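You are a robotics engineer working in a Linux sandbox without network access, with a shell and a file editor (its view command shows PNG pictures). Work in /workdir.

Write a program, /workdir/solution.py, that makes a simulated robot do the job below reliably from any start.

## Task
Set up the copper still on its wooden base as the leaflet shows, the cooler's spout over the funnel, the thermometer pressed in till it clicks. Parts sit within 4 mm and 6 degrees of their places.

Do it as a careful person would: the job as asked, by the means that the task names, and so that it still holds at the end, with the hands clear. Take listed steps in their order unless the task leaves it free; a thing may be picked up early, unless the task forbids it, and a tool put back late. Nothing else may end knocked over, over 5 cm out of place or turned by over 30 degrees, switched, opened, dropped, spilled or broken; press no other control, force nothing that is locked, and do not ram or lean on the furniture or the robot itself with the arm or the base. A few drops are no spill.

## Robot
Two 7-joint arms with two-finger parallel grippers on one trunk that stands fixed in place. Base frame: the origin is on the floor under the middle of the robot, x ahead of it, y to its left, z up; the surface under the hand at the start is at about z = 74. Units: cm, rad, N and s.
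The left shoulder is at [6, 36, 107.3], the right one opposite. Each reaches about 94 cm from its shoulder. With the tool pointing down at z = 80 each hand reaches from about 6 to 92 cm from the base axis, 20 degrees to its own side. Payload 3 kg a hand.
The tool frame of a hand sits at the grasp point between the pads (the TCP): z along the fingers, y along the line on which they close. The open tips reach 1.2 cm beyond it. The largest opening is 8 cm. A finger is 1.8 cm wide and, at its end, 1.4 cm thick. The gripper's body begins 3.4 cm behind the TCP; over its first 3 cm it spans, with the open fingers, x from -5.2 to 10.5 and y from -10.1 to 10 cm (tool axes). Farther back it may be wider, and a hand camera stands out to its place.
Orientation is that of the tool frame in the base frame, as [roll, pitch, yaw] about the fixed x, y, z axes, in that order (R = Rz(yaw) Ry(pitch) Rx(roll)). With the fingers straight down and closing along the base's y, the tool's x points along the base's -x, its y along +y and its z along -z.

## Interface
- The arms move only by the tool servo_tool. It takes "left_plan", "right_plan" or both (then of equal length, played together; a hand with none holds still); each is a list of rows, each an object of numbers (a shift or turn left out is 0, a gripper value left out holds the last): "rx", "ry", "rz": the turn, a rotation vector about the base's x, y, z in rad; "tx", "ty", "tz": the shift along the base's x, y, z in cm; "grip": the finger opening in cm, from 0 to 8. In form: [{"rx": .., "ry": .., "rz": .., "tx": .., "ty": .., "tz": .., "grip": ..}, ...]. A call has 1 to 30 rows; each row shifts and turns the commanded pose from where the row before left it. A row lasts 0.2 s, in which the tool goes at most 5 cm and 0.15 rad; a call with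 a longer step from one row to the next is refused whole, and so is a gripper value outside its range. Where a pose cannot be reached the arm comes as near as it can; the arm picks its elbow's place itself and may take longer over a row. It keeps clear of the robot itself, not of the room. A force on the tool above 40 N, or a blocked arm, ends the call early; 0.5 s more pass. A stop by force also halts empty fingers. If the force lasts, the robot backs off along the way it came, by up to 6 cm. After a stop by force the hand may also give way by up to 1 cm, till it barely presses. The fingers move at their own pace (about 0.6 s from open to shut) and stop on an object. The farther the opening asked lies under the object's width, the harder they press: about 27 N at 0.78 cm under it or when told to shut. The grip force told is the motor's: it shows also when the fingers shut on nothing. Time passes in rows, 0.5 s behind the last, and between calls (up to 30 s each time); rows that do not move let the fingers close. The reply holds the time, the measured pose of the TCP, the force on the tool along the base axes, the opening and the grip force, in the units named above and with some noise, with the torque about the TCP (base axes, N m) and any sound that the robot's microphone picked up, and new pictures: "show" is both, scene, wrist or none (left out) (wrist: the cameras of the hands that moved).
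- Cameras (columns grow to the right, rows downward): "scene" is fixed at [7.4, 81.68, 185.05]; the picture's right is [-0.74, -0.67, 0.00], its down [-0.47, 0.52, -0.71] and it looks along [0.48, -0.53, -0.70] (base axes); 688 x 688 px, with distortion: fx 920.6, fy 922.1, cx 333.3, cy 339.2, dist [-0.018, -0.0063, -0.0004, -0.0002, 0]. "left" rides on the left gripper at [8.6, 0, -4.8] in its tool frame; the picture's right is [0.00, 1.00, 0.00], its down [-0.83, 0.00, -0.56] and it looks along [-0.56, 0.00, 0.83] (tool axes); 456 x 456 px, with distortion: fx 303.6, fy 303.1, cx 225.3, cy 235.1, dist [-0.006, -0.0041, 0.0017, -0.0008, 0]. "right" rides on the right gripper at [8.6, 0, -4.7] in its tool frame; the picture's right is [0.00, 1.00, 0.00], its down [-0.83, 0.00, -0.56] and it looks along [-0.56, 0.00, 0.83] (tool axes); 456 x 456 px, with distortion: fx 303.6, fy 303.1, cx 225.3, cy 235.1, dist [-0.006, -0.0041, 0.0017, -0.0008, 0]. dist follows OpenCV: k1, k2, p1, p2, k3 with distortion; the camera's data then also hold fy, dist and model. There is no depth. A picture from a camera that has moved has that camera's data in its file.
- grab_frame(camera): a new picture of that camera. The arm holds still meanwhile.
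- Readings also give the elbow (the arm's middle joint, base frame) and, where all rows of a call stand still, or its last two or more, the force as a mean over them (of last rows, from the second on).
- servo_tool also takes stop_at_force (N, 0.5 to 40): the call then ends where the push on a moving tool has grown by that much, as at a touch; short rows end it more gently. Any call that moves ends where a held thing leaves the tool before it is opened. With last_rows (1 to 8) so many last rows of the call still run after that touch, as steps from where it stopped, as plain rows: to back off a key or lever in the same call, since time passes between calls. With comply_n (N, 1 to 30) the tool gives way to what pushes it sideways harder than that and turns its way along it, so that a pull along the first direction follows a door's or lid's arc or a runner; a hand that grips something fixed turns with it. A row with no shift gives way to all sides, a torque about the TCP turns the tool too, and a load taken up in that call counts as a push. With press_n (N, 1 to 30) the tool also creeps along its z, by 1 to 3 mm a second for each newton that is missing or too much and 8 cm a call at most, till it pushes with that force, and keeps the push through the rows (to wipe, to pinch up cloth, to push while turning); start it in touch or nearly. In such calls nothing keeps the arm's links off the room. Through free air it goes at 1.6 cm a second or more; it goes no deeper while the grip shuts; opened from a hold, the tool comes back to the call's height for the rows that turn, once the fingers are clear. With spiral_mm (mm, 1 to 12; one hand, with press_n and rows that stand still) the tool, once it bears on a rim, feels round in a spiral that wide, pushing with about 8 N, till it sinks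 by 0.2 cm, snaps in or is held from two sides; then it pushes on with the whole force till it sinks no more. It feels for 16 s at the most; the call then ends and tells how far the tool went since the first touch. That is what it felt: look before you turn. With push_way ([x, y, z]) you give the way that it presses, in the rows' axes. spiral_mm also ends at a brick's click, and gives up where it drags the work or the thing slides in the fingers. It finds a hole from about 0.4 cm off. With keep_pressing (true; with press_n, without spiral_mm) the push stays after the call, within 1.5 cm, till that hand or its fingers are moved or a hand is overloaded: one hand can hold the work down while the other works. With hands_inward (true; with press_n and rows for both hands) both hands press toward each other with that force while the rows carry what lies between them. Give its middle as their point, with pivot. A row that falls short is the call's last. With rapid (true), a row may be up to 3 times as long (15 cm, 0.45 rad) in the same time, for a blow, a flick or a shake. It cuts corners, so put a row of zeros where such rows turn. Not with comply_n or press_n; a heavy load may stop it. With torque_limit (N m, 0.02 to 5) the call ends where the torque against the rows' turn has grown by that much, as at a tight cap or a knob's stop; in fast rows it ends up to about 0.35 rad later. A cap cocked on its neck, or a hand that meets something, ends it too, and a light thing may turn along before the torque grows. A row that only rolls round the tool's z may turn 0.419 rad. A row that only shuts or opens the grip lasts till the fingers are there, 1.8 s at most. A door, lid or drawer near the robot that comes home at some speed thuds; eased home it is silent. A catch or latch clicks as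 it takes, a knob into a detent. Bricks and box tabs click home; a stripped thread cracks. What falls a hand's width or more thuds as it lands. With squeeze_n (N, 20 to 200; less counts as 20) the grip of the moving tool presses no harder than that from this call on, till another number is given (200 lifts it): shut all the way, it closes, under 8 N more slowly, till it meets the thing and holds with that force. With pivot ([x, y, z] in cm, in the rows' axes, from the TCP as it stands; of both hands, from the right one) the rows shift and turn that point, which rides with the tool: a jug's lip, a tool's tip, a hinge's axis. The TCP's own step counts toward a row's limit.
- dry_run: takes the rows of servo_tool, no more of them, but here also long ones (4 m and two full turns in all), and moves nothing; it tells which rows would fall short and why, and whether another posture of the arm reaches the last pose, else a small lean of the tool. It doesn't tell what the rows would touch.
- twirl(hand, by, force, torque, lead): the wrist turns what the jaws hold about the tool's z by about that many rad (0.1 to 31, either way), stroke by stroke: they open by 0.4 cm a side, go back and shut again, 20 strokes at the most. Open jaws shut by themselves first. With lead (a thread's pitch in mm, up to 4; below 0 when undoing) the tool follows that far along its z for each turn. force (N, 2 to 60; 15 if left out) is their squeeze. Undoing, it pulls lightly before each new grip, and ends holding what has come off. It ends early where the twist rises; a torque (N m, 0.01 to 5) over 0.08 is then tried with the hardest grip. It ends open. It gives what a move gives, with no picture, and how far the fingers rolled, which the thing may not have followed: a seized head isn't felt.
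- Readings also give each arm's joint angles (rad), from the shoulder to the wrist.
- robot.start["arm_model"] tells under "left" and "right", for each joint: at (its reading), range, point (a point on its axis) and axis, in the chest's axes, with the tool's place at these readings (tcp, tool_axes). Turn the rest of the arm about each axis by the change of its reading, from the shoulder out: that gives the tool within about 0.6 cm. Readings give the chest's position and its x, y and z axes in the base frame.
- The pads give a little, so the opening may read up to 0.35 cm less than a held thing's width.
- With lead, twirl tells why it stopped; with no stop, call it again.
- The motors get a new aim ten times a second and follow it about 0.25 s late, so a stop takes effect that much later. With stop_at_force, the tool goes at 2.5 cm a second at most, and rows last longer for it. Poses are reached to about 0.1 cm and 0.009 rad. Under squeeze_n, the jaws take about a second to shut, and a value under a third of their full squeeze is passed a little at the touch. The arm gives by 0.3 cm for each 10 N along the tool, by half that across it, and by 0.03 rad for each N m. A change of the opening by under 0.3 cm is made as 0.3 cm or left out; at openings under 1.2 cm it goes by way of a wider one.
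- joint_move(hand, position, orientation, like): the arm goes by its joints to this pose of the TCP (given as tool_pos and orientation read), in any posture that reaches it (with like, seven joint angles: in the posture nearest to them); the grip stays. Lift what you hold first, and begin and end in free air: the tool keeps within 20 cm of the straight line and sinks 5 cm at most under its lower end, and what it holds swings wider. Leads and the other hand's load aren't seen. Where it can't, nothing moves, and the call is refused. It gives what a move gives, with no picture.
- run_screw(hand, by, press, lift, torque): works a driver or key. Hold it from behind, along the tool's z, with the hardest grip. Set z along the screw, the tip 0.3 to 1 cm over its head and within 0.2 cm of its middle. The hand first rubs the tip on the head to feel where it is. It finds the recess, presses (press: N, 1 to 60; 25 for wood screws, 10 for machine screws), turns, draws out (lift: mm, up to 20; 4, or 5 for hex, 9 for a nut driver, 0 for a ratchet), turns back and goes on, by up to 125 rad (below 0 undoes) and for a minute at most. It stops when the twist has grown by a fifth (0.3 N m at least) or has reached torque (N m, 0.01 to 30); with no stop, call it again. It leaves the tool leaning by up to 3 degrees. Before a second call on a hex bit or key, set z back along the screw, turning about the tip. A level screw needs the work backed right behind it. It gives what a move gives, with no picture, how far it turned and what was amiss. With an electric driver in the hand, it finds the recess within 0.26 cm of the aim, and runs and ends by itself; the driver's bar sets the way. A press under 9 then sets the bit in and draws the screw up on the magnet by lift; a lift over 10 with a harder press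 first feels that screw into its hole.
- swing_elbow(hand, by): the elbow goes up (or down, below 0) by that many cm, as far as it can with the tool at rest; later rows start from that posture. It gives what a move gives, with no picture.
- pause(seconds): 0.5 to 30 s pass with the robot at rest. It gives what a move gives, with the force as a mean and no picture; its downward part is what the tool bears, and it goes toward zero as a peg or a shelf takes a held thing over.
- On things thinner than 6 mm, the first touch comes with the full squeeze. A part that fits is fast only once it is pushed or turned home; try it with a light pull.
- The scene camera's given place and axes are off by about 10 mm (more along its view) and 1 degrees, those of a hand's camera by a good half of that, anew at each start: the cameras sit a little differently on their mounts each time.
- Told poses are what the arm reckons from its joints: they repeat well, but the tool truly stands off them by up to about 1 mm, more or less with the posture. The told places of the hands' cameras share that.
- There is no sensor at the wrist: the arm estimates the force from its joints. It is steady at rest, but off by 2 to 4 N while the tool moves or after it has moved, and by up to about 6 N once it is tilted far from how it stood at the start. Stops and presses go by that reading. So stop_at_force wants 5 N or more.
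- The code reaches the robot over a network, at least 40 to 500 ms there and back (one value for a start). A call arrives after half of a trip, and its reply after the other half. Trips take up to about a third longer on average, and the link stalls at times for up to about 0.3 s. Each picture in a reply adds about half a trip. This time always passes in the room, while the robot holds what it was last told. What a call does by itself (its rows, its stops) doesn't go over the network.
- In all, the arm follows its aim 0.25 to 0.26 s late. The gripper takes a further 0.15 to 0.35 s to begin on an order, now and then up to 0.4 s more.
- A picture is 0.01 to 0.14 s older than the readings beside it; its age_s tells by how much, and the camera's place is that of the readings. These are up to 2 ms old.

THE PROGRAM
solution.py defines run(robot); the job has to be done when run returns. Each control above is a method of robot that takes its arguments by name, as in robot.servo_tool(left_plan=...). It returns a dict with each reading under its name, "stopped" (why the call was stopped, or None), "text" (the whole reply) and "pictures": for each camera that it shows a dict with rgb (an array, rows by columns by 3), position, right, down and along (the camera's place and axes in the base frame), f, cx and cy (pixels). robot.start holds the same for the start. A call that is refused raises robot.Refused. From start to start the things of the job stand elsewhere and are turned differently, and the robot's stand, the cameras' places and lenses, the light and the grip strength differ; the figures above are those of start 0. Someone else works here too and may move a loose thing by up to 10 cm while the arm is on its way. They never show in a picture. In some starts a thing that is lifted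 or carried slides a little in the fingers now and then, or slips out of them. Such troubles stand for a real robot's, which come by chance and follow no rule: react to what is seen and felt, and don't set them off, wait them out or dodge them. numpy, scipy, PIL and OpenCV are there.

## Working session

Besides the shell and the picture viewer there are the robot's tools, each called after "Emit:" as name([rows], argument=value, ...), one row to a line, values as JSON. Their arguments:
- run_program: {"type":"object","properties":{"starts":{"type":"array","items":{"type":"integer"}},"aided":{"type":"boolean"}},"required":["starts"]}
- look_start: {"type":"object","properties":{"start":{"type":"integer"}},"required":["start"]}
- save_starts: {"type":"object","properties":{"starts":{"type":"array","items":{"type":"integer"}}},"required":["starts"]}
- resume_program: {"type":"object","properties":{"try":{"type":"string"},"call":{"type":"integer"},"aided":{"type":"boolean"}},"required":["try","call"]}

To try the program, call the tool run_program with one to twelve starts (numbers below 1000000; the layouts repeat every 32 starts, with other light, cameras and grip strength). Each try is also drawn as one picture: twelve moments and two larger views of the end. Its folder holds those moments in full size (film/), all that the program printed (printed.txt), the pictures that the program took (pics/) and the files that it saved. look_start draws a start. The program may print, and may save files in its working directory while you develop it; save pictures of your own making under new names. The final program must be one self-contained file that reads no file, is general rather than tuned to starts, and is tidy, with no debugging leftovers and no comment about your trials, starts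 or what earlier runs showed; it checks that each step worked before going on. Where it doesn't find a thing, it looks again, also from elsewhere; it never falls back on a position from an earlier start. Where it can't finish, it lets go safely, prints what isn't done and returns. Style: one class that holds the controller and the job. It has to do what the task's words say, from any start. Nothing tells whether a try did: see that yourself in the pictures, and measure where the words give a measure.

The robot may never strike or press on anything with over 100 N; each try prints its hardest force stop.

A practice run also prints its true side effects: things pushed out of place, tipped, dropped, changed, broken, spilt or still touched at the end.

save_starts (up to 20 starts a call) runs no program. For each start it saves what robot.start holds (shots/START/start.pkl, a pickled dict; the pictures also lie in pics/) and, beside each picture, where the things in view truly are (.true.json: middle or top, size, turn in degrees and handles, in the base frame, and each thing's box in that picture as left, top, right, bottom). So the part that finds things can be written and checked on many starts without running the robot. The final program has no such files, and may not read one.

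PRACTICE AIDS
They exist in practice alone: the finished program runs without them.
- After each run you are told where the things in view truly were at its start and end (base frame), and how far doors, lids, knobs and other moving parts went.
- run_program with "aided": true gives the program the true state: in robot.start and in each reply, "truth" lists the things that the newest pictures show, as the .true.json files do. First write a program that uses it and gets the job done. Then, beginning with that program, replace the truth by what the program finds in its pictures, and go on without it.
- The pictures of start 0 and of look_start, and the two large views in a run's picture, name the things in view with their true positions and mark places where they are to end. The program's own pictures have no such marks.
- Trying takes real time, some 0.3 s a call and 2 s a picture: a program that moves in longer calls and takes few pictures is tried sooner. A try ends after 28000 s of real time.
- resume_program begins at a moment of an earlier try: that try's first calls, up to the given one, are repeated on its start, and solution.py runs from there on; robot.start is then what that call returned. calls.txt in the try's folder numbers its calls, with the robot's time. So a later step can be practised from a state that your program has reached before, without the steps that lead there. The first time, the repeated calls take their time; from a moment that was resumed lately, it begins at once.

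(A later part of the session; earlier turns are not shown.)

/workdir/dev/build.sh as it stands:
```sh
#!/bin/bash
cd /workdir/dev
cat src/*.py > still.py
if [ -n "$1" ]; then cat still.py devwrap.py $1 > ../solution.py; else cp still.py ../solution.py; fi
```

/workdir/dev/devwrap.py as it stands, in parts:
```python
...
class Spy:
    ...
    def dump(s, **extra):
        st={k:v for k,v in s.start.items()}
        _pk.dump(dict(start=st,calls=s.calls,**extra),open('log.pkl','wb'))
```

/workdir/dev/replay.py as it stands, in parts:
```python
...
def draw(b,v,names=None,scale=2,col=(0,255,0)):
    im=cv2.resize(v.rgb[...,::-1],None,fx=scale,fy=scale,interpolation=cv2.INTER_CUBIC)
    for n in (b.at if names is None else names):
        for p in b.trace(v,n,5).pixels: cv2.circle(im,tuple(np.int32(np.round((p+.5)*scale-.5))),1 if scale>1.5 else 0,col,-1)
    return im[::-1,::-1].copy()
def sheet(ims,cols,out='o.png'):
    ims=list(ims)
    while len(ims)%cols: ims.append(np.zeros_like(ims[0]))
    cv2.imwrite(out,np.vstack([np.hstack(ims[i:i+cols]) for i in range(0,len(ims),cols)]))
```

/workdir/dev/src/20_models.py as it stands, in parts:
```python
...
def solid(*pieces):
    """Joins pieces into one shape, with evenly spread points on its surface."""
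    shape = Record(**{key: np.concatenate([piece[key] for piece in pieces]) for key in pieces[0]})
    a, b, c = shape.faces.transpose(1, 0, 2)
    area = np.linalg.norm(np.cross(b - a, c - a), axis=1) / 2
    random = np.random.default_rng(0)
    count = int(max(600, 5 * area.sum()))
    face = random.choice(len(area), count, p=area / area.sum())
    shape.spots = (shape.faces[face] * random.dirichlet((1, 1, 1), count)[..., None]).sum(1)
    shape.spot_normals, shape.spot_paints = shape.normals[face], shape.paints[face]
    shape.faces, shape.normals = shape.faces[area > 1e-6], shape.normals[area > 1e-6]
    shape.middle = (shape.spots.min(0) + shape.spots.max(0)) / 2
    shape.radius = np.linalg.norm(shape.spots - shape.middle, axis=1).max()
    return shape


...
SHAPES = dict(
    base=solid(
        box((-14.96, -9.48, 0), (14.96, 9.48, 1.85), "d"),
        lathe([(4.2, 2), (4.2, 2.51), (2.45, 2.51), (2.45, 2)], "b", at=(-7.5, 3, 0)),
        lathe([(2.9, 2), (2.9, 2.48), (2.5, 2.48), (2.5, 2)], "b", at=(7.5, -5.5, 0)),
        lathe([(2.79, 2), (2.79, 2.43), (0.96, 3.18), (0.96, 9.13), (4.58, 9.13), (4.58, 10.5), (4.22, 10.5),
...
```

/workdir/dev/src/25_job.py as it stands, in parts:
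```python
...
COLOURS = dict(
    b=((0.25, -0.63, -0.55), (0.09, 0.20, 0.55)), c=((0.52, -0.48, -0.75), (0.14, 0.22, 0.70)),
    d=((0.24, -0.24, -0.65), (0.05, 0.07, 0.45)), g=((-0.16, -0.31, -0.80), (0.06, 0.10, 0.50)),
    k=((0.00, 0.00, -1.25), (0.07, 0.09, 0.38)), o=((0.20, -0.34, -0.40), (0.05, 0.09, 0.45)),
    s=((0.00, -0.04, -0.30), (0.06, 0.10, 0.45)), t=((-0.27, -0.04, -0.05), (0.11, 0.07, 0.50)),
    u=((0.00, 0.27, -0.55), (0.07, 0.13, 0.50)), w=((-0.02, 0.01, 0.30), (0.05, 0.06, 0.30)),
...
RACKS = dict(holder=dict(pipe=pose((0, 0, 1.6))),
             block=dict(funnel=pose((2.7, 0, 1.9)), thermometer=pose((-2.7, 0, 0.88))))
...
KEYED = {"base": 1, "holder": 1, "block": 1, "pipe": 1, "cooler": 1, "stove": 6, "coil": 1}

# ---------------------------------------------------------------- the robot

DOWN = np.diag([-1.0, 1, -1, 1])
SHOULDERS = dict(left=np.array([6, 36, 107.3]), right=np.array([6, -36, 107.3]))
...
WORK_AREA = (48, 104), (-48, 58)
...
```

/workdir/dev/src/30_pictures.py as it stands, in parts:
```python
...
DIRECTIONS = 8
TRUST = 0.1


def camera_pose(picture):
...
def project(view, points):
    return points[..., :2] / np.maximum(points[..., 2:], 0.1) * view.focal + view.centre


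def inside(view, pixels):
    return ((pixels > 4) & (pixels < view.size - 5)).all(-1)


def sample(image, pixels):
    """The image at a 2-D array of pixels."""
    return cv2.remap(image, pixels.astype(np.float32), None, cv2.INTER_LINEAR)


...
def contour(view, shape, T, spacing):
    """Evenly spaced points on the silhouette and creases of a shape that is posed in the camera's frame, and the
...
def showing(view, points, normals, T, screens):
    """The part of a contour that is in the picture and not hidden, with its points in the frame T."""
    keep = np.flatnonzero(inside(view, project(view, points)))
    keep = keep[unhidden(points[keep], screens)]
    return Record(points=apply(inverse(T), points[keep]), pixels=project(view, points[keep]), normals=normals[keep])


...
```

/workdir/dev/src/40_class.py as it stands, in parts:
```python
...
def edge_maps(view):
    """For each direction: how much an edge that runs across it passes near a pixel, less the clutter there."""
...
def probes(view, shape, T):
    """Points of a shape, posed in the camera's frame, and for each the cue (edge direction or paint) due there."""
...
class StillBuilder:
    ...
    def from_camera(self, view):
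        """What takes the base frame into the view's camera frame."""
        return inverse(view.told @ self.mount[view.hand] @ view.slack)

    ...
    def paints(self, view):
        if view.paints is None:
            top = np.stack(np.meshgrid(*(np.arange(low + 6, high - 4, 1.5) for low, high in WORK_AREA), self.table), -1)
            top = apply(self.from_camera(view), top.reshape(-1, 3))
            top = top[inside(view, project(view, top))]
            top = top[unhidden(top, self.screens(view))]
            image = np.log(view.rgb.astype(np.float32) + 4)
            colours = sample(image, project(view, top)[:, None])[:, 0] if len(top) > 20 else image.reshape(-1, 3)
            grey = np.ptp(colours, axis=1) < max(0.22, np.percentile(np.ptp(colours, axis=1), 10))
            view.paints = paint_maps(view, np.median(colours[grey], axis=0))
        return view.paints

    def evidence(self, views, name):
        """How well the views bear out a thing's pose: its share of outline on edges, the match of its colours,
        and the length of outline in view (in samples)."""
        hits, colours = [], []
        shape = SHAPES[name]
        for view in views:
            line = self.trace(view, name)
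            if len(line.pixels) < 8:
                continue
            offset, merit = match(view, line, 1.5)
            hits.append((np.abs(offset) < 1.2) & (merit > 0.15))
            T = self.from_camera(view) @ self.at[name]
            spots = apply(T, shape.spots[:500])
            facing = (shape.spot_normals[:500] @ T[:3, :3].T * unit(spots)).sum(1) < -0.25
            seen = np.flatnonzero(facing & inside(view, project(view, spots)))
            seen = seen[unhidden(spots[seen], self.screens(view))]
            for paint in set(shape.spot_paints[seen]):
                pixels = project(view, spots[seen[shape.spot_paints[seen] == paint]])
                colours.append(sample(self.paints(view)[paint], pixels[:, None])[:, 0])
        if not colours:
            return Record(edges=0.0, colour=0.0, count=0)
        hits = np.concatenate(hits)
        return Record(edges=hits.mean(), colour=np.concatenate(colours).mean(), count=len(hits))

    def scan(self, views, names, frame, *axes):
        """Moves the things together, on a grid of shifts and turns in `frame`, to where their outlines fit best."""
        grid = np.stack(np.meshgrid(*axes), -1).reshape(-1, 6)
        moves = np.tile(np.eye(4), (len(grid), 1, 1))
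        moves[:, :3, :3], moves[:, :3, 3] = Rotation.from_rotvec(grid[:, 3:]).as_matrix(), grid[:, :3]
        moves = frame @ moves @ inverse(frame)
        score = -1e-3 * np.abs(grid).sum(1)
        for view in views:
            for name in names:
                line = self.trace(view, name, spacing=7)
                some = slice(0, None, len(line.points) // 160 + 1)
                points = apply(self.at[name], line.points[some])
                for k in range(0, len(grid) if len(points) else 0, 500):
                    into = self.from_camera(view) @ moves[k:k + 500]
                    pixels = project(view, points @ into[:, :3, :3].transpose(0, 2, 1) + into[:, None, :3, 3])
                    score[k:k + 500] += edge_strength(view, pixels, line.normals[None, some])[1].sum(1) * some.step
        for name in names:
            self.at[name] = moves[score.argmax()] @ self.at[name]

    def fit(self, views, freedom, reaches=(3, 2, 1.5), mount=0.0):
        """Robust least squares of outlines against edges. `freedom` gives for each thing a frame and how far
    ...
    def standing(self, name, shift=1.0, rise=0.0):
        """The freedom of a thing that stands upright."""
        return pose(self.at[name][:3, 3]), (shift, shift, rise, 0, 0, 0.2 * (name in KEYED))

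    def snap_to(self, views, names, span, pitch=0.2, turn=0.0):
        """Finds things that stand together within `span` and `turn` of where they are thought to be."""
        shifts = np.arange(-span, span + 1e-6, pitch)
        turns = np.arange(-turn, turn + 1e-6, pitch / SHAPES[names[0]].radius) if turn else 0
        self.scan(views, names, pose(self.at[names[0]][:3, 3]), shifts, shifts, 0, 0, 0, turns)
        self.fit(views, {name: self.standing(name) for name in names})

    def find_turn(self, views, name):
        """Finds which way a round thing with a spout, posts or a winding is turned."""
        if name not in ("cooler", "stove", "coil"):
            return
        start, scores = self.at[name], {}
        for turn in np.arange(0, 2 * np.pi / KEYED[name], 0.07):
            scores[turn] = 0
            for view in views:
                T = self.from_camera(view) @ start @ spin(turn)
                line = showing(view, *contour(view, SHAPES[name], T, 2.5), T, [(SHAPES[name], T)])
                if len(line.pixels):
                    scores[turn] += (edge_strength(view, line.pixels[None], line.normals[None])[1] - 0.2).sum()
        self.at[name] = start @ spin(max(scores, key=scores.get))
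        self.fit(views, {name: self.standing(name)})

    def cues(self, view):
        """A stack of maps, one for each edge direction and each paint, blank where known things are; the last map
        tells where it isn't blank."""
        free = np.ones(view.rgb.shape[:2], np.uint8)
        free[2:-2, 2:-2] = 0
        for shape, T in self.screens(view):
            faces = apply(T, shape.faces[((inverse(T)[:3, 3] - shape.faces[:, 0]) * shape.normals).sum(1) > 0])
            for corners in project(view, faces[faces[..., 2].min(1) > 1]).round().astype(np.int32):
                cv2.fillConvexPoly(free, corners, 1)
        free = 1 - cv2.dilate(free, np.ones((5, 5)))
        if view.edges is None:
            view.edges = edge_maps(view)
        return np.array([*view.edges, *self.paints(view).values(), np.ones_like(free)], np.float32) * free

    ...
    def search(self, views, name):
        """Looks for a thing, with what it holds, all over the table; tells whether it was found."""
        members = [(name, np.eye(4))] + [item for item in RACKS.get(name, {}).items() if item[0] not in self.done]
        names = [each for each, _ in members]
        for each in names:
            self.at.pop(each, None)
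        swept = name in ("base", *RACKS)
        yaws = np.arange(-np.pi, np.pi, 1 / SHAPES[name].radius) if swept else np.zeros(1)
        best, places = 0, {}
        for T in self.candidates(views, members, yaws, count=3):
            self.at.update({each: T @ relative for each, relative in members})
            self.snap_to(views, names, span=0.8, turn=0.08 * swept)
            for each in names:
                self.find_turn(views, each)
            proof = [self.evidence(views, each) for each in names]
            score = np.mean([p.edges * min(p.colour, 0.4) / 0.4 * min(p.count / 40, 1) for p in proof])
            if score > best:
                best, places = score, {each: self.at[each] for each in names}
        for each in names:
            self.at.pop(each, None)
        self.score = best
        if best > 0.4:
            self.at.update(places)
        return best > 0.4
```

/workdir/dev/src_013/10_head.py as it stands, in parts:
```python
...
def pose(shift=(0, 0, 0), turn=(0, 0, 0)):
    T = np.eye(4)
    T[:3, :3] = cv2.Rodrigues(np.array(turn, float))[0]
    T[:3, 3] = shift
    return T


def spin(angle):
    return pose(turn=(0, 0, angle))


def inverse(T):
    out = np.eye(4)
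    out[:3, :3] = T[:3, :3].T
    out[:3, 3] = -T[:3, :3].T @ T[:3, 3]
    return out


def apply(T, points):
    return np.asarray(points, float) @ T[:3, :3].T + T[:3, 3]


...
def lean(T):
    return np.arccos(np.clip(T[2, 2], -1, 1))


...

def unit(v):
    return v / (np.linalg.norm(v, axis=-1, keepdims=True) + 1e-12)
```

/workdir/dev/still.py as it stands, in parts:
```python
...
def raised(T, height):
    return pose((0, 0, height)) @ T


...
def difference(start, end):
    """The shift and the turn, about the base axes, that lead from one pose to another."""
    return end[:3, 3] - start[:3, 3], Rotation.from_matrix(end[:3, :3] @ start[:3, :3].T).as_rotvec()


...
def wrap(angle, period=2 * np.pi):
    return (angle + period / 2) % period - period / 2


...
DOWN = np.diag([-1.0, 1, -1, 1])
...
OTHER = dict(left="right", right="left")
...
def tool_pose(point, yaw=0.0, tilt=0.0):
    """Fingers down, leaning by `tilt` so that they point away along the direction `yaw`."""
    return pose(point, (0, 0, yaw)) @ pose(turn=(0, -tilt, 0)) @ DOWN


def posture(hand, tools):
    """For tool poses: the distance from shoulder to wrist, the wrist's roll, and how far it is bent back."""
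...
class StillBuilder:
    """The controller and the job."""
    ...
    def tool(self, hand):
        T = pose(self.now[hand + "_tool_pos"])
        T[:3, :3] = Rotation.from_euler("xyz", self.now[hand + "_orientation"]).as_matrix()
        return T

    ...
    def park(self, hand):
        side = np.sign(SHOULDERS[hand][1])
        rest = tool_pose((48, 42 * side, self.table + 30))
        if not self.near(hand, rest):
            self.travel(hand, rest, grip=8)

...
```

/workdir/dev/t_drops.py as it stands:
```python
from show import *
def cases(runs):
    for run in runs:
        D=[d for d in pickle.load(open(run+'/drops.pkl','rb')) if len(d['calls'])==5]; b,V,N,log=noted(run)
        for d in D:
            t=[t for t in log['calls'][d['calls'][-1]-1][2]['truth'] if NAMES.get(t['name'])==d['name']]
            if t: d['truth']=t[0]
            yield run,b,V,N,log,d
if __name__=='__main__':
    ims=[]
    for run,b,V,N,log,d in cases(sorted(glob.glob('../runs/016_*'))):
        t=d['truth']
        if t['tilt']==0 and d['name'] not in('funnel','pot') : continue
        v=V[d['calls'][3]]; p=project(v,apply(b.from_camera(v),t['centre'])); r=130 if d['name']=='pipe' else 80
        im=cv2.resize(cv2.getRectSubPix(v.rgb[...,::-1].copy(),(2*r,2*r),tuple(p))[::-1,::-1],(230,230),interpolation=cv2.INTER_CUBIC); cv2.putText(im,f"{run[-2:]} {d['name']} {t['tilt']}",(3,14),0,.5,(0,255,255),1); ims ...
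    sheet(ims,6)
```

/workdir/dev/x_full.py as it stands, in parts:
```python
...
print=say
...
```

View /workdir/dev/o.png

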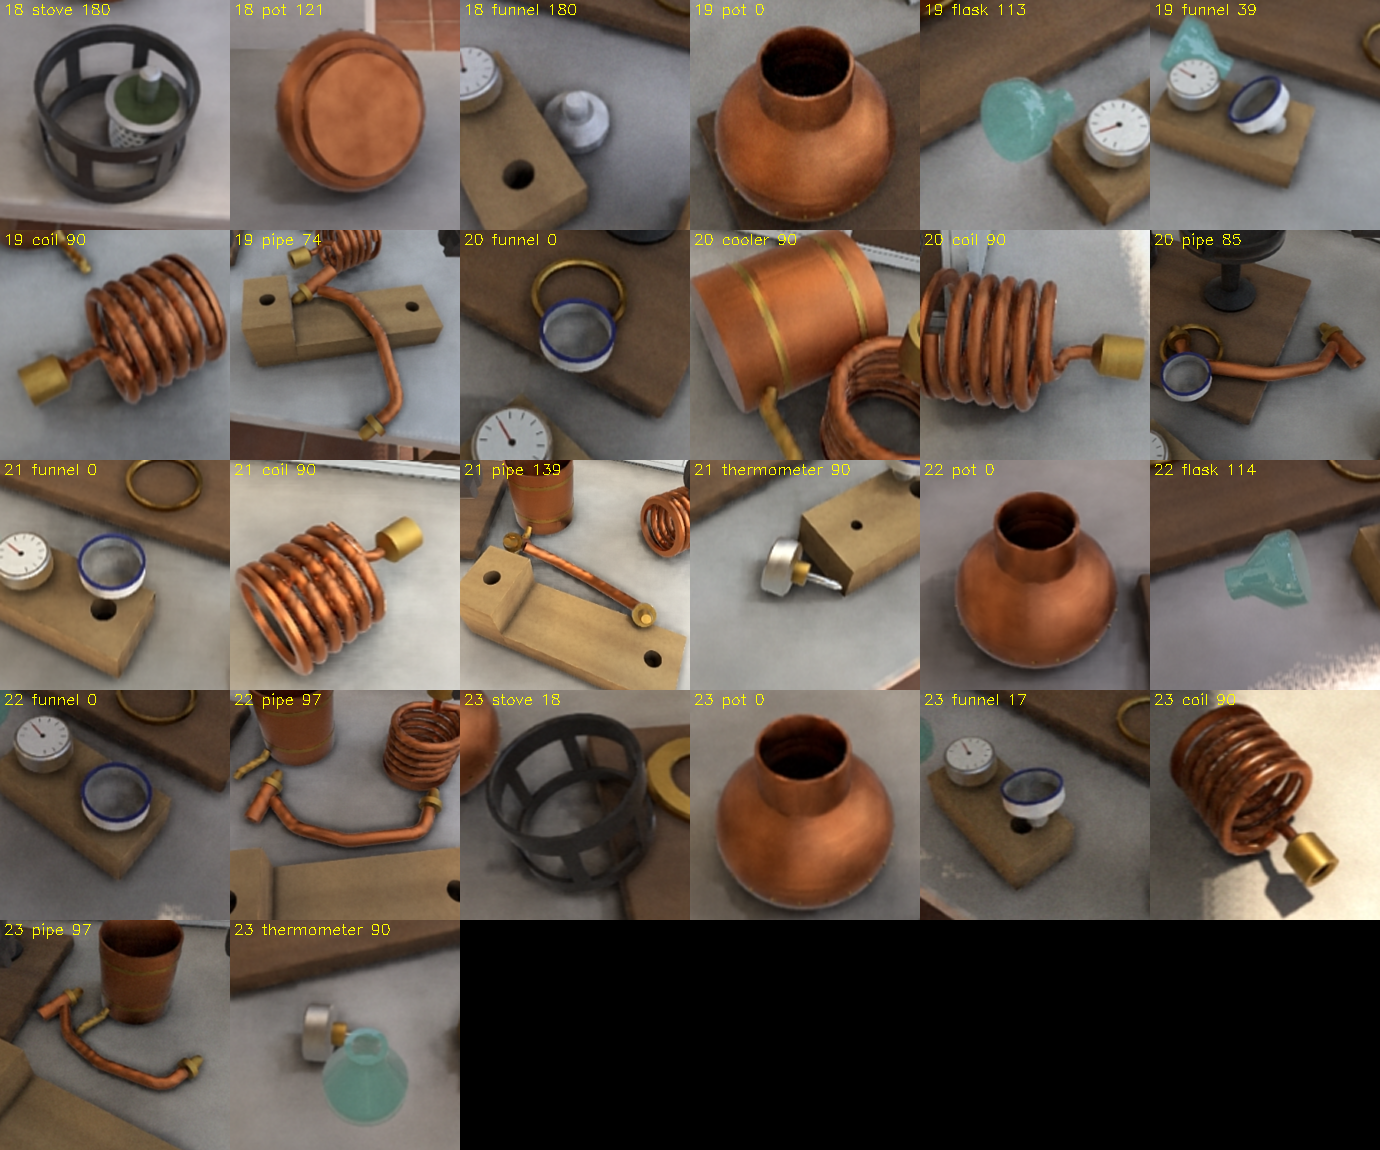

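```bash
cd /workdir/dev && python - <<'E'
def sub(path, old, new, count=1):
    s=open(path).read(); assert s.count(old)>=1,(path,old[:60]); open(path,'w').write(s.replace(old,new,count))
def between(path,a,b,new):
    s=open(path).read(); i=s.index(a); j=s.index(b,i) if b else len(s); open(path,'w').write(s[:i]+new+s[j:])
M,J,C,S,W=['src/'+n for n in('20_models.py','25_job.py','40_class.py','50_survey.py','60_work.py')]
sub(M,"shape.faces, shape.normals = shape.faces[area > 1e-6], shape.normals[area > 1e-6]",
      "shape.faces, shape.normals, shape.paints = (each[area > 1e-6] for each in (shape.faces, shape.normals, shape.paints))")
sub(J,'''

# ---------------------------------------------------------------- the robot''','''

def resting(name, T):
    """A part turned as T, with its middle over the origin and its lowest point on it."""
    shape = SHAPES[name]
    return pose(-np.r_[apply(T, shape.middle)[:2], apply(T, shape.spots)[:, 2].min()]) @ T


def any_way_up(name, pitch=0.22):
    """Evenly spread ways in which a fallen part may lie."""
    turns = []
    for tip in np.linspace(0, np.pi, 1 + 2 * round(np.pi / 2 / pitch)):
        for yaw in np.linspace(0, 2 * np.pi, max(1, round(2 * np.pi * np.sin(tip) / pitch)), endpoint=False):
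            for twist in np.arange(0, 2 * np.pi, pitch) if name == "pipe" else [0]:
                turns.append(spin(yaw) @ pose(turn=(0, tip, 0)) @ spin(twist))
    return np.array([resting(name, T) for T in turns if name != "pipe" or abs(T[2, 0]) < 0.6])


# ---------------------------------------------------------------- the robot''')
between(C,'    def cues(',None,'''    def cues(self, view, bare):
        """A stack of maps, one for each edge direction and each paint, blank where known things are, but for their
        plain faces of the paints in `bare`; the last map tells where it isn't blank."""
        taken = np.ones(view.rgb.shape[:2], np.uint8)
        taken[2:-2, 2:-2] = 0
        screens = self.screens(view)
        for shape, T in screens:
            facing = ((inverse(T)[:3, 3] - shape.faces[:, 0]) * shape.normals).sum(1) > 0
            faces = apply(T, shape.faces[facing & ~np.isin(shape.paints, list(bare))])
            for corners in project(view, faces[faces[..., 2].min(1) > 1]).round().astype(np.int32):
                cv2.fillConvexPoly(taken, corners, 1)
            if shape.paints[0] in bare:
                column, row = showing(view, *contour(view, shape, T, 2), T, screens).pixels.round().astype(int).T
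                taken[row, column] = 1
        free = 1 - cv2.dilate(taken, np.ones((5, 5)))
        if view.edges is None:
            view.edges = edge_maps(view)
        return np.array([*view.edges, *self.paints(view).values(), np.ones_like(free)], np.float32) * free

    def candidates(self, views, members, turns, grid, count, bare=""):
        """Of these turns at these places, the poses in which edges and colours suit a group of (name, relative pose)
        best."""
        cues, first = [self.cues(view, bare) for view in views], SHAPES[members[0][0]]
        main = DIRECTIONS + np.argmax([(first.spot_paints == paint).sum() for paint in COLOURS])
        signs = np.zeros((3, len(grid)))
        for view, maps in zip(views, cues):
            pixels = project(view, apply(self.from_camera(view), grid + [0, 0, 2]))[:, None]
            for sign, image in zip(signs, (maps[:DIRECTIONS].max(0), maps[main], maps[-1])):
                sign += sample(cv2.blur(image, (int(9 * first.radius),) * 2), pixels)[:, 0]
        grid = grid[(signs[:2] > np.outer((EDGY, PAINTED), signs[2] + 0.1)).all(0)]
        tiles = np.floor((grid - grid.min(0, initial=np.inf)) / 12) @ [1, 100, 0]
        sums = np.zeros((4, len(turns), len(grid)), np.float32)
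        for view, maps in zip(views, cues):
            into = self.from_camera(view)
            places = apply(into, grid)
            for tile in set(tiles[inside(view, project(view, places))]):
                cells = np.flatnonzero(tiles == tile)
                shifts, middle = np.float32(places[cells] - places[cells].mean(0)), into @ pose(grid[cells].mean(0))
                for k, turn in enumerate(turns):
                    points, kinds = map(np.concatenate, zip(*(
                        probes(view, SHAPES[name], middle @ turn @ T) for name, T in members)))
                    x, y, z = np.float32(points).T[..., None] + shifts.T[:, None]
                    column, row = (np.int32(np.clip(u / z * focal + centre + 0.5, 0, size - 1)) for u, focal, centre, size
                                   in zip((x, y), *np.float32([view.focal, view.centre, view.size])))
                    index = row * view.size[0] + column
                    sorts = np.float32([kinds < DIRECTIONS, kinds >= DIRECTIONS])
                    sums[:, k, cells] += np.r_[sorts @ maps.take(index + kinds[:, None] * maps[0].size),
                                               sorts @ maps[-1].take(index)]
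        edges, colour = sums[:2] / (sums[2:] + 25)
        score, found = np.maximum(edges, 0) * (np.minimum(colour, 0.5) + 0.05), []
        while len(found) < count and score.max(initial=0) > 0.02:
            k, best = np.unravel_index(score.argmax(), score.shape)
            found.append(pose(grid[best]) @ turns[k])
            alike = np.linalg.norm((turns - turns[k])[:, :3, :3], axis=(1, 2)) < 0.7
            score[np.ix_(alike, np.linalg.norm(grid - grid[best], axis=1) < 2)] = 0
        return found

    def search(self, views, name):
        """Looks for a standing thing, with what it holds, all over the table; tells whether it was found."""
        members = [(name, np.eye(4))] + [item for item in RACKS.get(name, {}).items() if item[0] not in self.done]
        names = [each for each, _ in members]
        for each in names:
            self.at.pop(each, None)
        swept = name in ("base", *RACKS)
        turns = np.array([spin(yaw) for yaw in np.arange(0, 2 * np.pi, 1 / SHAPES[name].radius if swept else 7)])
        grid = lattice(*(np.arange(*ends, 0.6) for ends in WORK_AREA), self.table)
        best, places = 0, {}
        for T in self.candidates(views, members, turns, grid, count=3):
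            self.at.update({each: T @ relative for each, relative in members})
            self.snap_to(views, names, span=0.8, turn=0.08 * swept)
            for each in names:
                self.find_turn(views, each)
            proof = [self.evidence(views, each) for each in names]
            score = np.mean([p.edges * min(p.colour, 0.4) / 0.4 * min(p.count / 40, 1) for p in proof])
            if score > best:
                best, places = score, {each: self.at[each] for each in names}
        for each in names:
            self.at.pop(each, None)
        self.score = best
        if best > 0.4:
            self.at.update(places)
        return best > 0.4

    def tumbling(self, name):
        """The freedom of a thing that may lie anyhow."""
        middle = self.at[name] @ pose(SHAPES[name].middle)
        return middle, (1, 1, 1, 0.2, 0.2, 0.2 * (name in KEYED))

    def locate(self, views, name, point):
        """Looks for a part that may lie anyhow near the point; tells whether it was found."""
        self.at.pop(name, None)
        span = np.arange(-9, 9.1, 0.6)
        grid = point + lattice(span, span, (0, 0.6, 1.3, 2, 2.9))
        trials = []
        for self.at[name] in self.candidates(views, [(name, np.eye(4))], any_way_up(name), grid, count=12, bare="do"):
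            self.fit(views, {name: self.tumbling(name)}, reaches=(6, 5, 4, 3, 2))
            self.find_turn(views, name)
            self.fit(views, {name: self.tumbling(name)}, reaches=(3, 2, 1.5))
            proof = self.evidence(views, name)
            trials.append((proof.edges * min(proof.colour, 0.4) / 0.4 * min(proof.count / 100, 1), self.at[name], proof))
        self.trials = trials
        score, self.at[name], _ = max(trials, key=lambda trial: trial[0], default=(0, None, None))
        if score < 0.4:
            del self.at[name]
        return name in self.at
''')
sub(C,'''        self.at[name] = start @ spin(max(scores, key=scores.get))
        self.fit(views, {name: self.standing(name)})
''','''        self.at[name] = start @ spin(max(scores, key=scores.get))
''')
sub(C,'''                self.find_turn(views, each)
            proof = [self''','''                self.find_turn(views, each)
            self.fit(views, {each: self.standing(each) for each in names})
            proof = [self''')
sub(C,"grid = np.stack(np.meshgrid(*axes), -1).reshape(-1, 6)","grid = lattice(*axes)")
sub(C,'''            top = np.stack(np.meshgrid(*(np.arange(low + 6, high - 4, 1.5) for low, high in WORK_AREA), self.table), -1)
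            top = apply(self.from_camera(view), top.reshape(-1, 3))
''','''            top = lattice(*(np.arange(low + 6, high - 4, 1.5) for low, high in WORK_AREA), self.table)
            top = apply(self.from_camera(view), top)
''')
sub('src/10_head.py','def unit(v):','''def lattice(*axes):
    return np.stack(np.meshgrid(*axes), -1).reshape(-1, len(axes))


def unit(v):''')
sub('src/30_pictures.py','TRUST = 0.1\n','TRUST = 0.1\nEDGY, PAINTED = 0.08, 0.06\n')
E
./build.sh x_full.py
cat > t_locate.py <<'E'
from t_drops import *
only=sys.argv[2].split(',') if len(sys.argv)>2 and sys.argv[2] else None; ims=[]; tag=sys.argv[3] if len(sys.argv)>3 else 'o'
for run,b,V,N,log,d in cases(sorted(glob.glob('../runs/'+sys.argv[1]))):
    t=d['truth']; n=d['name']
    if only and n not in only: continue
    views=[V[c] for c in d['calls'][2:]]; b.at=dict(N[views[0].call][0]); b.done=[]; c=np.array(t['centre']); t0=time.time()
    ok=b.locate(views,n,np.array([c[0]+3,c[1]-2,74.05])); tr=sorted(b.trials,key=lambda x:-x[0])
    mid=lambda T:apply(T,(0,-2.35*(n=='cooler'),{'pipe':4.6}.get(n,SHAPES[n].faces[...,2].max()/2)))
    good=[np.linalg.norm(mid(x[1])-c)<.45 and abs(np.degrees(lean(x[1]))-t['tilt'])<7 for x in tr]
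    f=lambda x:'%.2f(e%.2f c%.2f n%d)'%(x[0],x[2].edges,x[2].colour,x[2].count)
    bad=[x for x,g in zip(tr,good) if not g]
    print(run[-2:],n,t['tilt'],'%.0fs'%(time.time()-t0),'OK' if ok and good[0] else 'FAIL','good',(f(tr[good.index(True)]),sum(good),'%.2f'%np.linalg.norm(mid(tr[good.index(True)][1])-c)) if any(good) else None,'bad',(f(bad[0]),int(np.degrees(lean(bad[0][1]))),'%.1f'%np.linalg.norm(mid(bad[0][1])-c)) if bad else None,flush=True)
    if tr and not (ok and good[0]):
        b.at[n]=tr[0][1]
        for v in views:
            p=455-project(v,apply(b.from_camera(v),c)); r=130 if n=='pipe' else 80
            im=cv2.resize(cv2.getRectSubPix(draw(b,v,[n]),(4*r,4*r),tuple(2*p)),(230,230),interpolation=cv2.INTER_AREA); cv2.putText(im,f"{run[-2:]} {n}",(3,14),0,.5,(0,255,255),1); ims.append(im)
if ims: sheet(ims,6,tag+'.png')
E
export OMP_NUM_THREADS=1 OPENBLAS_NUM_THREADS=1; P=burner,stove,pot,sieve,dome,flask,funnel,cooler,coil,thermometer; (timeout 560 python t_locate.py "016_start1*" $P o1 > a.txt 2>&1 & timeout 560 python t_locate.py "016_start2[01]" $P o2 > b.txt 2>&1; wait); cat a.txt b.txt | tr -d "'"
```

```text
18 burner 0 3s FAIL good (0.78(e0.78 c0.54 n281), np.int64(6), 0.13) bad (0.81(e0.81 c0.57 n195), 179, 1.6)
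18 stove 180 20s OK good (0.73(e0.73 c0.59 n1409), np.int64(6), 0.06) bad (0.53(e0.53 c0.55 n1422), 1, 0.4)
18 pot 121 10s OK good (0.68(e0.68 c0.79 n740), np.int64(3), 0.17) bad (0.49(e0.49 c0.76 n472), 39, 0.9)
18 dome 0 6s OK good (0.91(e0.91 c0.64 n412), np.int64(5), 0.10) bad (0.31(e0.31 c0.60 n356), 118, 1.8)
18 funnel 180 5s OK good (0.69(e0.69 c0.59 n226), np.int64(4), 0.25) bad (0.59(e0.59 c0.62 n225), 174, 0.5)
19 burner 0 2s OK good (0.83(e0.83 c0.52 n274), np.int64(6), 0.13) bad (0.55(e0.55 c0.55 n274), 7, 0.4)
19 stove 0 22s OK good (0.69(e0.69 c0.74 n1612), np.int64(1), 0.09) bad (0.56(e0.56 c0.73 n1636), 179, 0.1)
19 pot 0 10s OK good (0.67(e0.67 c0.55 n635), np.int64(1), 0.08) bad (0.37(e0.37 c0.61 n990), 171, 3.5)
19 sieve 0 6s OK good (0.83(e0.83 c0.60 n372), np.int64(4), 0.10) bad (0.56(e0.56 c0.56 n407), 12, 0.5)
19 flask 113 3s OK good (0.69(e0.69 c0.76 n239), np.int64(1), 0.16) bad (0.55(e0.55 c0.75 n213), 122, 0.4)
19 funnel 39 4s OK good (0.85(e0.85 c0.55 n319), np.int64(2), 0.12) bad (0.64(e0.68 c0.38 n244), 142, 2.0)
19 cooler 0 16s OK good (0.66(e0.81 c0.33 n1019), np.int64(5), 0.16) bad (0.53(e0.59 c0.36 n778), 178, 4.6)
19 coil 90 36s OK good (0.61(e0.61 c0.57 n1335), np.int64(1), 0.24) bad (0.58(e0.58 c0.53 n1297), 90, 4.6)
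20 sieve 0 3s OK good (0.83(e0.83 c0.76 n416), np.int64(4), 0.13) bad (0.41(e0.41 c0.75 n404), 10, 0.2)
20 dome 0 6s OK good (0.78(e0.78 c0.69 n397), np.int64(4), 0.18) bad (0.33(e0.33 c0.63 n391), 19, 0.6)
20 flask 0 4s OK good (0.60(e0.60 c0.80 n306), np.int64(6), 0.20) bad (0.41(e0.41 c0.76 n221), 110, 1.8)
20 funnel 0 5s OK good (0.95(e0.95 c0.60 n362), np.int64(4), 0.16) bad (0.67(e0.67 c0.50 n372), 25, 0.5)
20 cooler 90 20s OK good (0.83(e0.83 c0.61 n808), np.int64(1), 0.04) bad (0.36(e0.36 c0.63 n779), 91, 3.5)
20 coil 90 42s OK good (0.58(e0.58 c0.63 n1477), np.int64(1), 0.23) bad (0.53(e0.53 c0.54 n1488), 89, 4.8)
21 sieve 0 4s OK good (0.86(e0.86 c0.73 n399), np.int64(8), 0.07) bad (0.45(e0.45 c0.58 n394), 29, 0.6)
21 dome 0 4s OK good (0.90(e0.90 c0.65 n398), np.int64(4), 0.04) bad (0.45(e0.45 c0.57 n390), 12, 0.3)
21 flask 0 4s OK good (0.67(e0.67 c0.75 n300), np.int64(6), 0.11) bad (0.30(e0.30 c0.73 n224), 120, 1.2)
21 funnel 0 5s OK good (0.94(e0.94 c0.58 n330), np.int64(5), 0.17) bad (0.69(e0.69 c0.54 n333), 26, 0.6)
21 cooler 0 16s OK good (0.68(e0.83 c0.33 n1044), np.int64(5), 0.14) bad (0.56(e0.63 c0.35 n776), 178, 4.8)
21 coil 90 35s OK good (0.62(e0.62 c0.62 n1311), np.int64(1), 0.29) bad (0.52(e0.52 c0.52 n1351), 89, 5.6)
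21 thermometer 90 4s OK good (0.70(e0.70 c0.56 n134), np.int64(1), 0.02) bad (0.28(e0.53 c0.21 n128), 16, 10.5)
```

```bash
cd /workdir/dev && python - <<'E'
def sub(path, old, new, count=1):
    s=open(path).read(); assert s.count(old)>=1,(path,old[:60]); open(path,'w').write(s.replace(old,new,count))
C='src/40_class.py'
sub(C,'''        return Record(edges=hits.mean(), colour=np.concatenate(colours).mean(), count=len(hits))''',
'''        colour = np.average([each.mean() for each in colours], weights=np.sqrt([len(each) for each in colours]))
        return Record(edges=hits.mean(), colour=colour, count=len(hits))''')
sub(C,'''            trials.append((proof.edges * min(proof.colour, 0.4) / 0.4 * min(proof.count / 100, 1), self.at[name], proof))
        self.trials = trials
        score, self.at[name], _ = max(trials, key=lambda trial: trial[0], default=(0, None, None))
        if score < 0.4:
            del self.at[name]
        return name in self.at
''','''            if proof.edges * min(proof.colour / 0.4, proof.count / 100, 1) > 0.42:
                trials.append(((proof.edges - 0.3) * proof.colour * np.sqrt(proof.count), self.at[name], proof))
            del self.at[name]
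        self.trials = trials
        if trials:
            self.at[name] = max(trials, key=lambda trial: trial[0])[1]
        return bool(trials)
''')
E
./build.sh x_full.py; sed -i "s/sum(good),/int(sum(good)),/" t_locate.py
export OMP_NUM_THREADS=1 OPENBLAS_NUM_THREADS=1; P=burner,stove,pot,sieve,dome,flask,funnel,cooler,coil,thermometer; (timeout 570 python t_locate.py "016_*" pipe o1 > a.txt 2>&1 & timeout 570 python t_locate.py "016_start2[0-3]" stove,flask,funnel,coil,thermometer,burner o2 > b.txt 2>&1; wait); cat a.txt b.txt | tr -d "'"
```

```text
19 pipe 74 114s OK good (9.31(e0.89 c0.67 n563), 1, 0.06) bad None
20 pipe 85 113s OK good (8.31(e0.84 c0.63 n590), 4, 0.17) bad (1.45(e0.43 c0.48 n580), 78, 0.9)
21 pipe 139 112s OK good (8.06(e0.88 c0.61 n520), 1, 0.08) bad (4.11(e0.60 c0.58 n542), 139, 0.5)
22 pipe 97 107s OK good (8.75(e0.82 c0.69 n605), 1, 0.05) bad (2.58(e0.50 c0.52 n640), 132, 1.6)
23 pipe 97 104s OK good (8.30(e0.81 c0.70 n554), 1, 0.10) bad (2.29(e0.48 c0.53 n569), 101, 0.9)
20 flask 0 4s OK good (4.32(e0.61 c0.80 n307), 6, 0.19) bad None
20 funnel 0 5s OK good (7.04(e0.95 c0.57 n362), 4, 0.16) bad (3.31(e0.67 c0.46 n372), 25, 0.5)
20 coil 90 43s OK good (6.71(e0.58 c0.63 n1474), 1, 0.23) bad (4.21(e0.54 c0.46 n1484), 89, 4.8)
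21 flask 0 4s OK good (4.96(e0.67 c0.77 n300), 6, 0.11) bad None
21 funnel 0 5s OK good (6.73(e0.94 c0.57 n334), 5, 0.18) bad (3.75(e0.69 c0.52 n333), 26, 0.6)
21 coil 90 33s OK good (7.09(e0.62 c0.62 n1310), 1, 0.29) bad (3.66(e0.52 c0.45 n1343), 89, 5.6)
21 thermometer 90 4s OK good (2.68(e0.69 c0.59 n134), 1, 0.01) bad None
22 burner 0 2s OK good (4.43(e0.90 c0.46 n261), 6, 0.13) bad (1.68(e0.56 c0.48 n177), 140, 1.6)
22 stove 0 23s OK good (12.53(e0.73 c0.74 n1544), 4, 0.12) bad (8.55(e0.59 c0.74 n1572), 179, 0.1)
22 flask 114 3s OK good (4.34(e0.65 c0.79 n247), 1, 0.01) bad None
22 funnel 0 6s OK good (6.44(e0.91 c0.58 n335), 6, 0.14) bad (4.20(e0.73 c0.53 n341), 7, 0.3)
22 coil 0 40s OK good (8.37(e0.70 c0.58 n1267), 1, 0.13) bad (2.72(e0.46 c0.47 n1341), 1, 1.4)
23 burner 0 2s OK good (4.50(e0.81 c0.52 n284), 6, 0.13) bad (2.50(e0.62 c0.55 n199), 172, 1.4)
23 stove 18 22s OK good (9.20(e0.66 c0.65 n1570), 3, 0.09) bad (5.35(e0.51 c0.64 n1594), 161, 0.1)
23 flask 0 5s OK good (4.48(e0.62 c0.78 n323), 6, 0.18) bad None
23 funnel 17 6s OK good (6.23(e0.90 c0.58 n324), 6, 0.07) bad (2.05(e0.56 c0.43 n329), 15, 0.7)
23 coil 90 34s OK good (7.79(e0.69 c0.54 n1346), 1, 0.16) bad (4.70(e0.59 c0.45 n1298), 89, 5.1)
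23 thermometer 90 4s OK good (2.84(e0.69 c0.54 n186), 2, 0.07) bad (1.03(e0.46 c0.45 n203), 90, 3.0)
```

```bash
cd /workdir/dev && cat > x_dry.py <<'E'
def run(robot):
    b=StillBuilder(robot); P=builtins.print
    for h in OTHER: b.park(h)
    def dry(h,*goals):
        rows=[dict(zip(("tx","ty","tz","rx","ry","rz"),map(float,np.r_[difference(a,c)]))) for a,c in zip((b.tool(h),*goals),goals)]
        return robot.dry_run(**{h+'_plan':rows})
    for T in (tool_pose((70,30,85),0,.3),tool_pose((60,30,80),0,1.3)):
        r=dry('left',raised(T,10),T); P({k:v for k,v in r.items() if k!='text'}); P(r['text'])
    out=[]; rng=np.random.default_rng(0)
    for i in range(900):
        h=('left','right')[i%2]; p=np.array([rng.uniform(56,100),rng.uniform(-10,50)*(1-2*(i%2)),rng.choice([76,80,84,102])])
        T=pose(p,(0,0,rng.uniform(-np.pi,np.pi)))@pose(turn=(0,-rng.uniform(0,1.4),0)); T=T@spin(-np.arctan2(T[1,1],T[1,1]*0+T[0,1])*0)@DOWN
        T=T@spin(rng.uniform(-np.pi,np.pi))
        if posture(h,T)[0]>73: continue
        a=b.tool(h); via=[]
        if np.linalg.norm(difference(a,T)[1])>2:
            via=[pose((a[:3,3]+T[:3,3])/2+[0,0,4],(0,0,(posture(h,a)[1]-wrap(posture(h,T)[1]+.78)+.78)/2))@pose(-a[:3,3])@a]
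        r=dry(h,*via,raised(T,6),T); out.append((h,T,len(via),r['text'],{k:v for k,v in r.items() if k!='text'}))
    _pk.dump((out,{h:b.now[h+'_joint angles'] for h in OTHER}),open('dry.pkl','wb')); P(len(out))
E
./build.sh "x_full.py x_dry.py"
```

```text
(no output)
```

Emit:
run_program(starts=[0], aided=true)

```text
start 0: the program ran to its end; ended at 53 s after 505 calls; force stops 0; side effects: none; picture: runs/017_start0/film.png
truly, at the start (base frame, cm): still base middle [78.9, 3.4, 79.2], turned -88.0 degrees; spirit burner middle [63.1, 26.4, 75.9], turned -73.0 degrees; stove ring middle [73.0, 30.5, 77.1], turned -84.0 degrees; copper pot middle [92.3, 30.7, 78.9], turned -114.0 degrees; rosemary sieve middle [58.2, 35.9, 77.4], turned -110.0 degrees; copper dome middle [74.4, 45.8, 78.3], turned -64.0 degrees; small flask middle [61.8, 17.6, 76.3], turned -87.0 degrees; small funnel middle [61.5, -6.9, 77.3], turned -56.0 degrees; copper cooler middle [81.6, -19.9, 78.2], turned -91.0 degrees; copper coil middle [81.9, -31.3, 79.6], turned -97.0 degrees; swan neck pipe middle [66.9, -29.5, 80.2], turned -87.0 degrees; thermometer middle [58.4, -2.5, 77.1], turned -56.0 degrees; pipe holder middle [66.9, -29.5, 77.3], turned -87.0 degrees; drilled block middle [59.9, -4.7, 75.5], turned -56.0 degrees
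truly, at the end (base frame, cm): still base middle [78.9, 3.4, 79.2], turned -88.0 degrees; spirit burner middle [63.1, 26.4, 75.9], turned -73.0 degrees; stove ring middle [73.0, 30.5, 77.1], turned -84.0 degrees; copper pot middle [92.3, 30.7, 78.9], turned -114.0 degrees; rosemary sieve middle [58.2, 35.9, 77.4], turned -110.0 degrees; copper dome middle [74.4, 45.8, 78.3], turned -64.0 degrees; small flask middle [61.8, 17.6, 76.3], turned -87.0 degrees; copper cooler middle [81.6, -19.9, 78.2], turned -91.0 degrees; copper coil middle [81.9, -31.3, 79.6], turned -97.0 degrees; swan neck pipe middle [66.9, -29.5, 80.2], turned -87.0 degrees; thermometer middle [58.4, -2.5, 77.1], turned -56.0 degrees; pipe holder middle [66.9, -29.5, 77.3], turned -87.0 degrees
.0, 'tilt': 0, 'foot_top_z': [75.6, 84.8]}, {'name': 'thermometer', 'centre': [58.4, -2.5, 77.1], 'size': [3.4, 3.4, 4.4], 'yaw': -56.0, 'tilt': 0, 'foot_top_z': [74.9, 79.3]}, {'name': 'pipe holder', 'centre': [66.9, -29.5, 77.3], 'size': [19.6, 6.4, 6.6], 'yaw': -87.0, 'tilt': 0, 'foot_top_z': [74.0, 80.6]}], 'pictures': {}}
every row is in reach
{'stopped': None, 'left hand would fall short': 'row 1, 2 (row 1: joint 2, 5 at its end (1 is at the shoulder); short by 2.5 cm and 0.157 rad; another posture of the arm reaches the last pose)', 'truth': [{'name': 'still base', 'centre': [78.9, 3.4, 79.2], 'size': [30.0, 19.0, 10.5], 'yaw': -88.0, 'tilt': 0, 'foot_top_z': [74.0, 84.5]}, {'name': 'spirit burner', 'centre': [63.1, 26.4, 75.9], 'size': [4.8, 4.8, 3.9], 'yaw': -73.0, 'tilt': 0, 'foot_top_z': [74.0, 77.9]}, {'name': 'stove ring', 'centre': [73.0, 30.5, 77.1], 'size': [9.3, 9.3, 6.2], 'yaw': -84.0, 'tilt': 0, 'foot_top_z': [74.0, 80.2]}, {'name': 'copper pot', 'centre': [92.3, 30.7, 78.9], 'size': [11.3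, 11.3, 9.8], 'yaw': -114.0, 'tilt': 0, 'foot_top_z': [74.0, 83.8]}, {'name': 'rosemary sieve', 'centre': [58.2, 35.9, 77.4], 'size': [5.0, 5.0, 6.8], 'yaw': -110.0, 'tilt': 0, 'foot_top_z': [74.0, 80.8]}, {'name': 'copper dome', 'centre': [74.4, 45.8, 78.3], 'size': [7.7, 7.7, 8.6], 'yaw': -64.0, 'tilt': 0, 'foot_top_z': [74.0, 82.6]}, {'name': 'small flask', 'centre': [61.8, 17.6, 76.3], 'size': [4.8, 4.8, 4.7], 'yaw': -87.0, 'tilt': 0, 'foot_top_z': [74.0, 78.7]}, {'name': 'small funnel', 'centre': [61.5, -6.9, 77.3], 'size': [3.8, 3.6, 2.9], 'yaw': -56.0, 'tilt': 0, 'foot_top_z': [75.9, 78.8]}, {'name': 'copper cooler', 'centre': [81.6, -19.9, 78.2], 'size': [8.0, 12.7, 8.5], 'yaw': -91.0, 'tilt': 0, 'foot_top_z': [74.0, 82.5]}, {'name': 'copper coil', 'centre': [81.9, -31.3, 79.6], 'size': [7.2, 7.2, 11.2], 'yaw': -97.0, 'tilt': 0, 'foot_top_z': [74.0, 85.2]}, {'name': 'swan neck pipe', 'centre': [66.9, -29.5, 80.2], 'size': [17.1, 2.1, 9.2], 'yaw': -87.0, 'tilt': 0, 'foot_top_z': [75.6, 84.8]}, {'name': 'thermometer', 'centre': [58.4, -2.5, 77.1], 'size': [3.4, 3.4, 4.4], 'yaw': -56.0, 'tilt': 0, 'foot_top_z': [74.9, 79.3]}, {'name': 'pipe holder', 'centre': [66.9, -29.5, 77.3], 'size': [19.6, 6.4, 6.6], 'yaw': -87.0, 'tilt': 0, 'foot_top_z': [74.0, 80.6]}], 'pictures': {}}
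left hand would fall short: row 1, 2 (row 1: joint 2, 5 at its end (1 is at the shoulder); short by 2.5 cm and 0.157 rad; another posture of the arm reaches the last pose)
501
```

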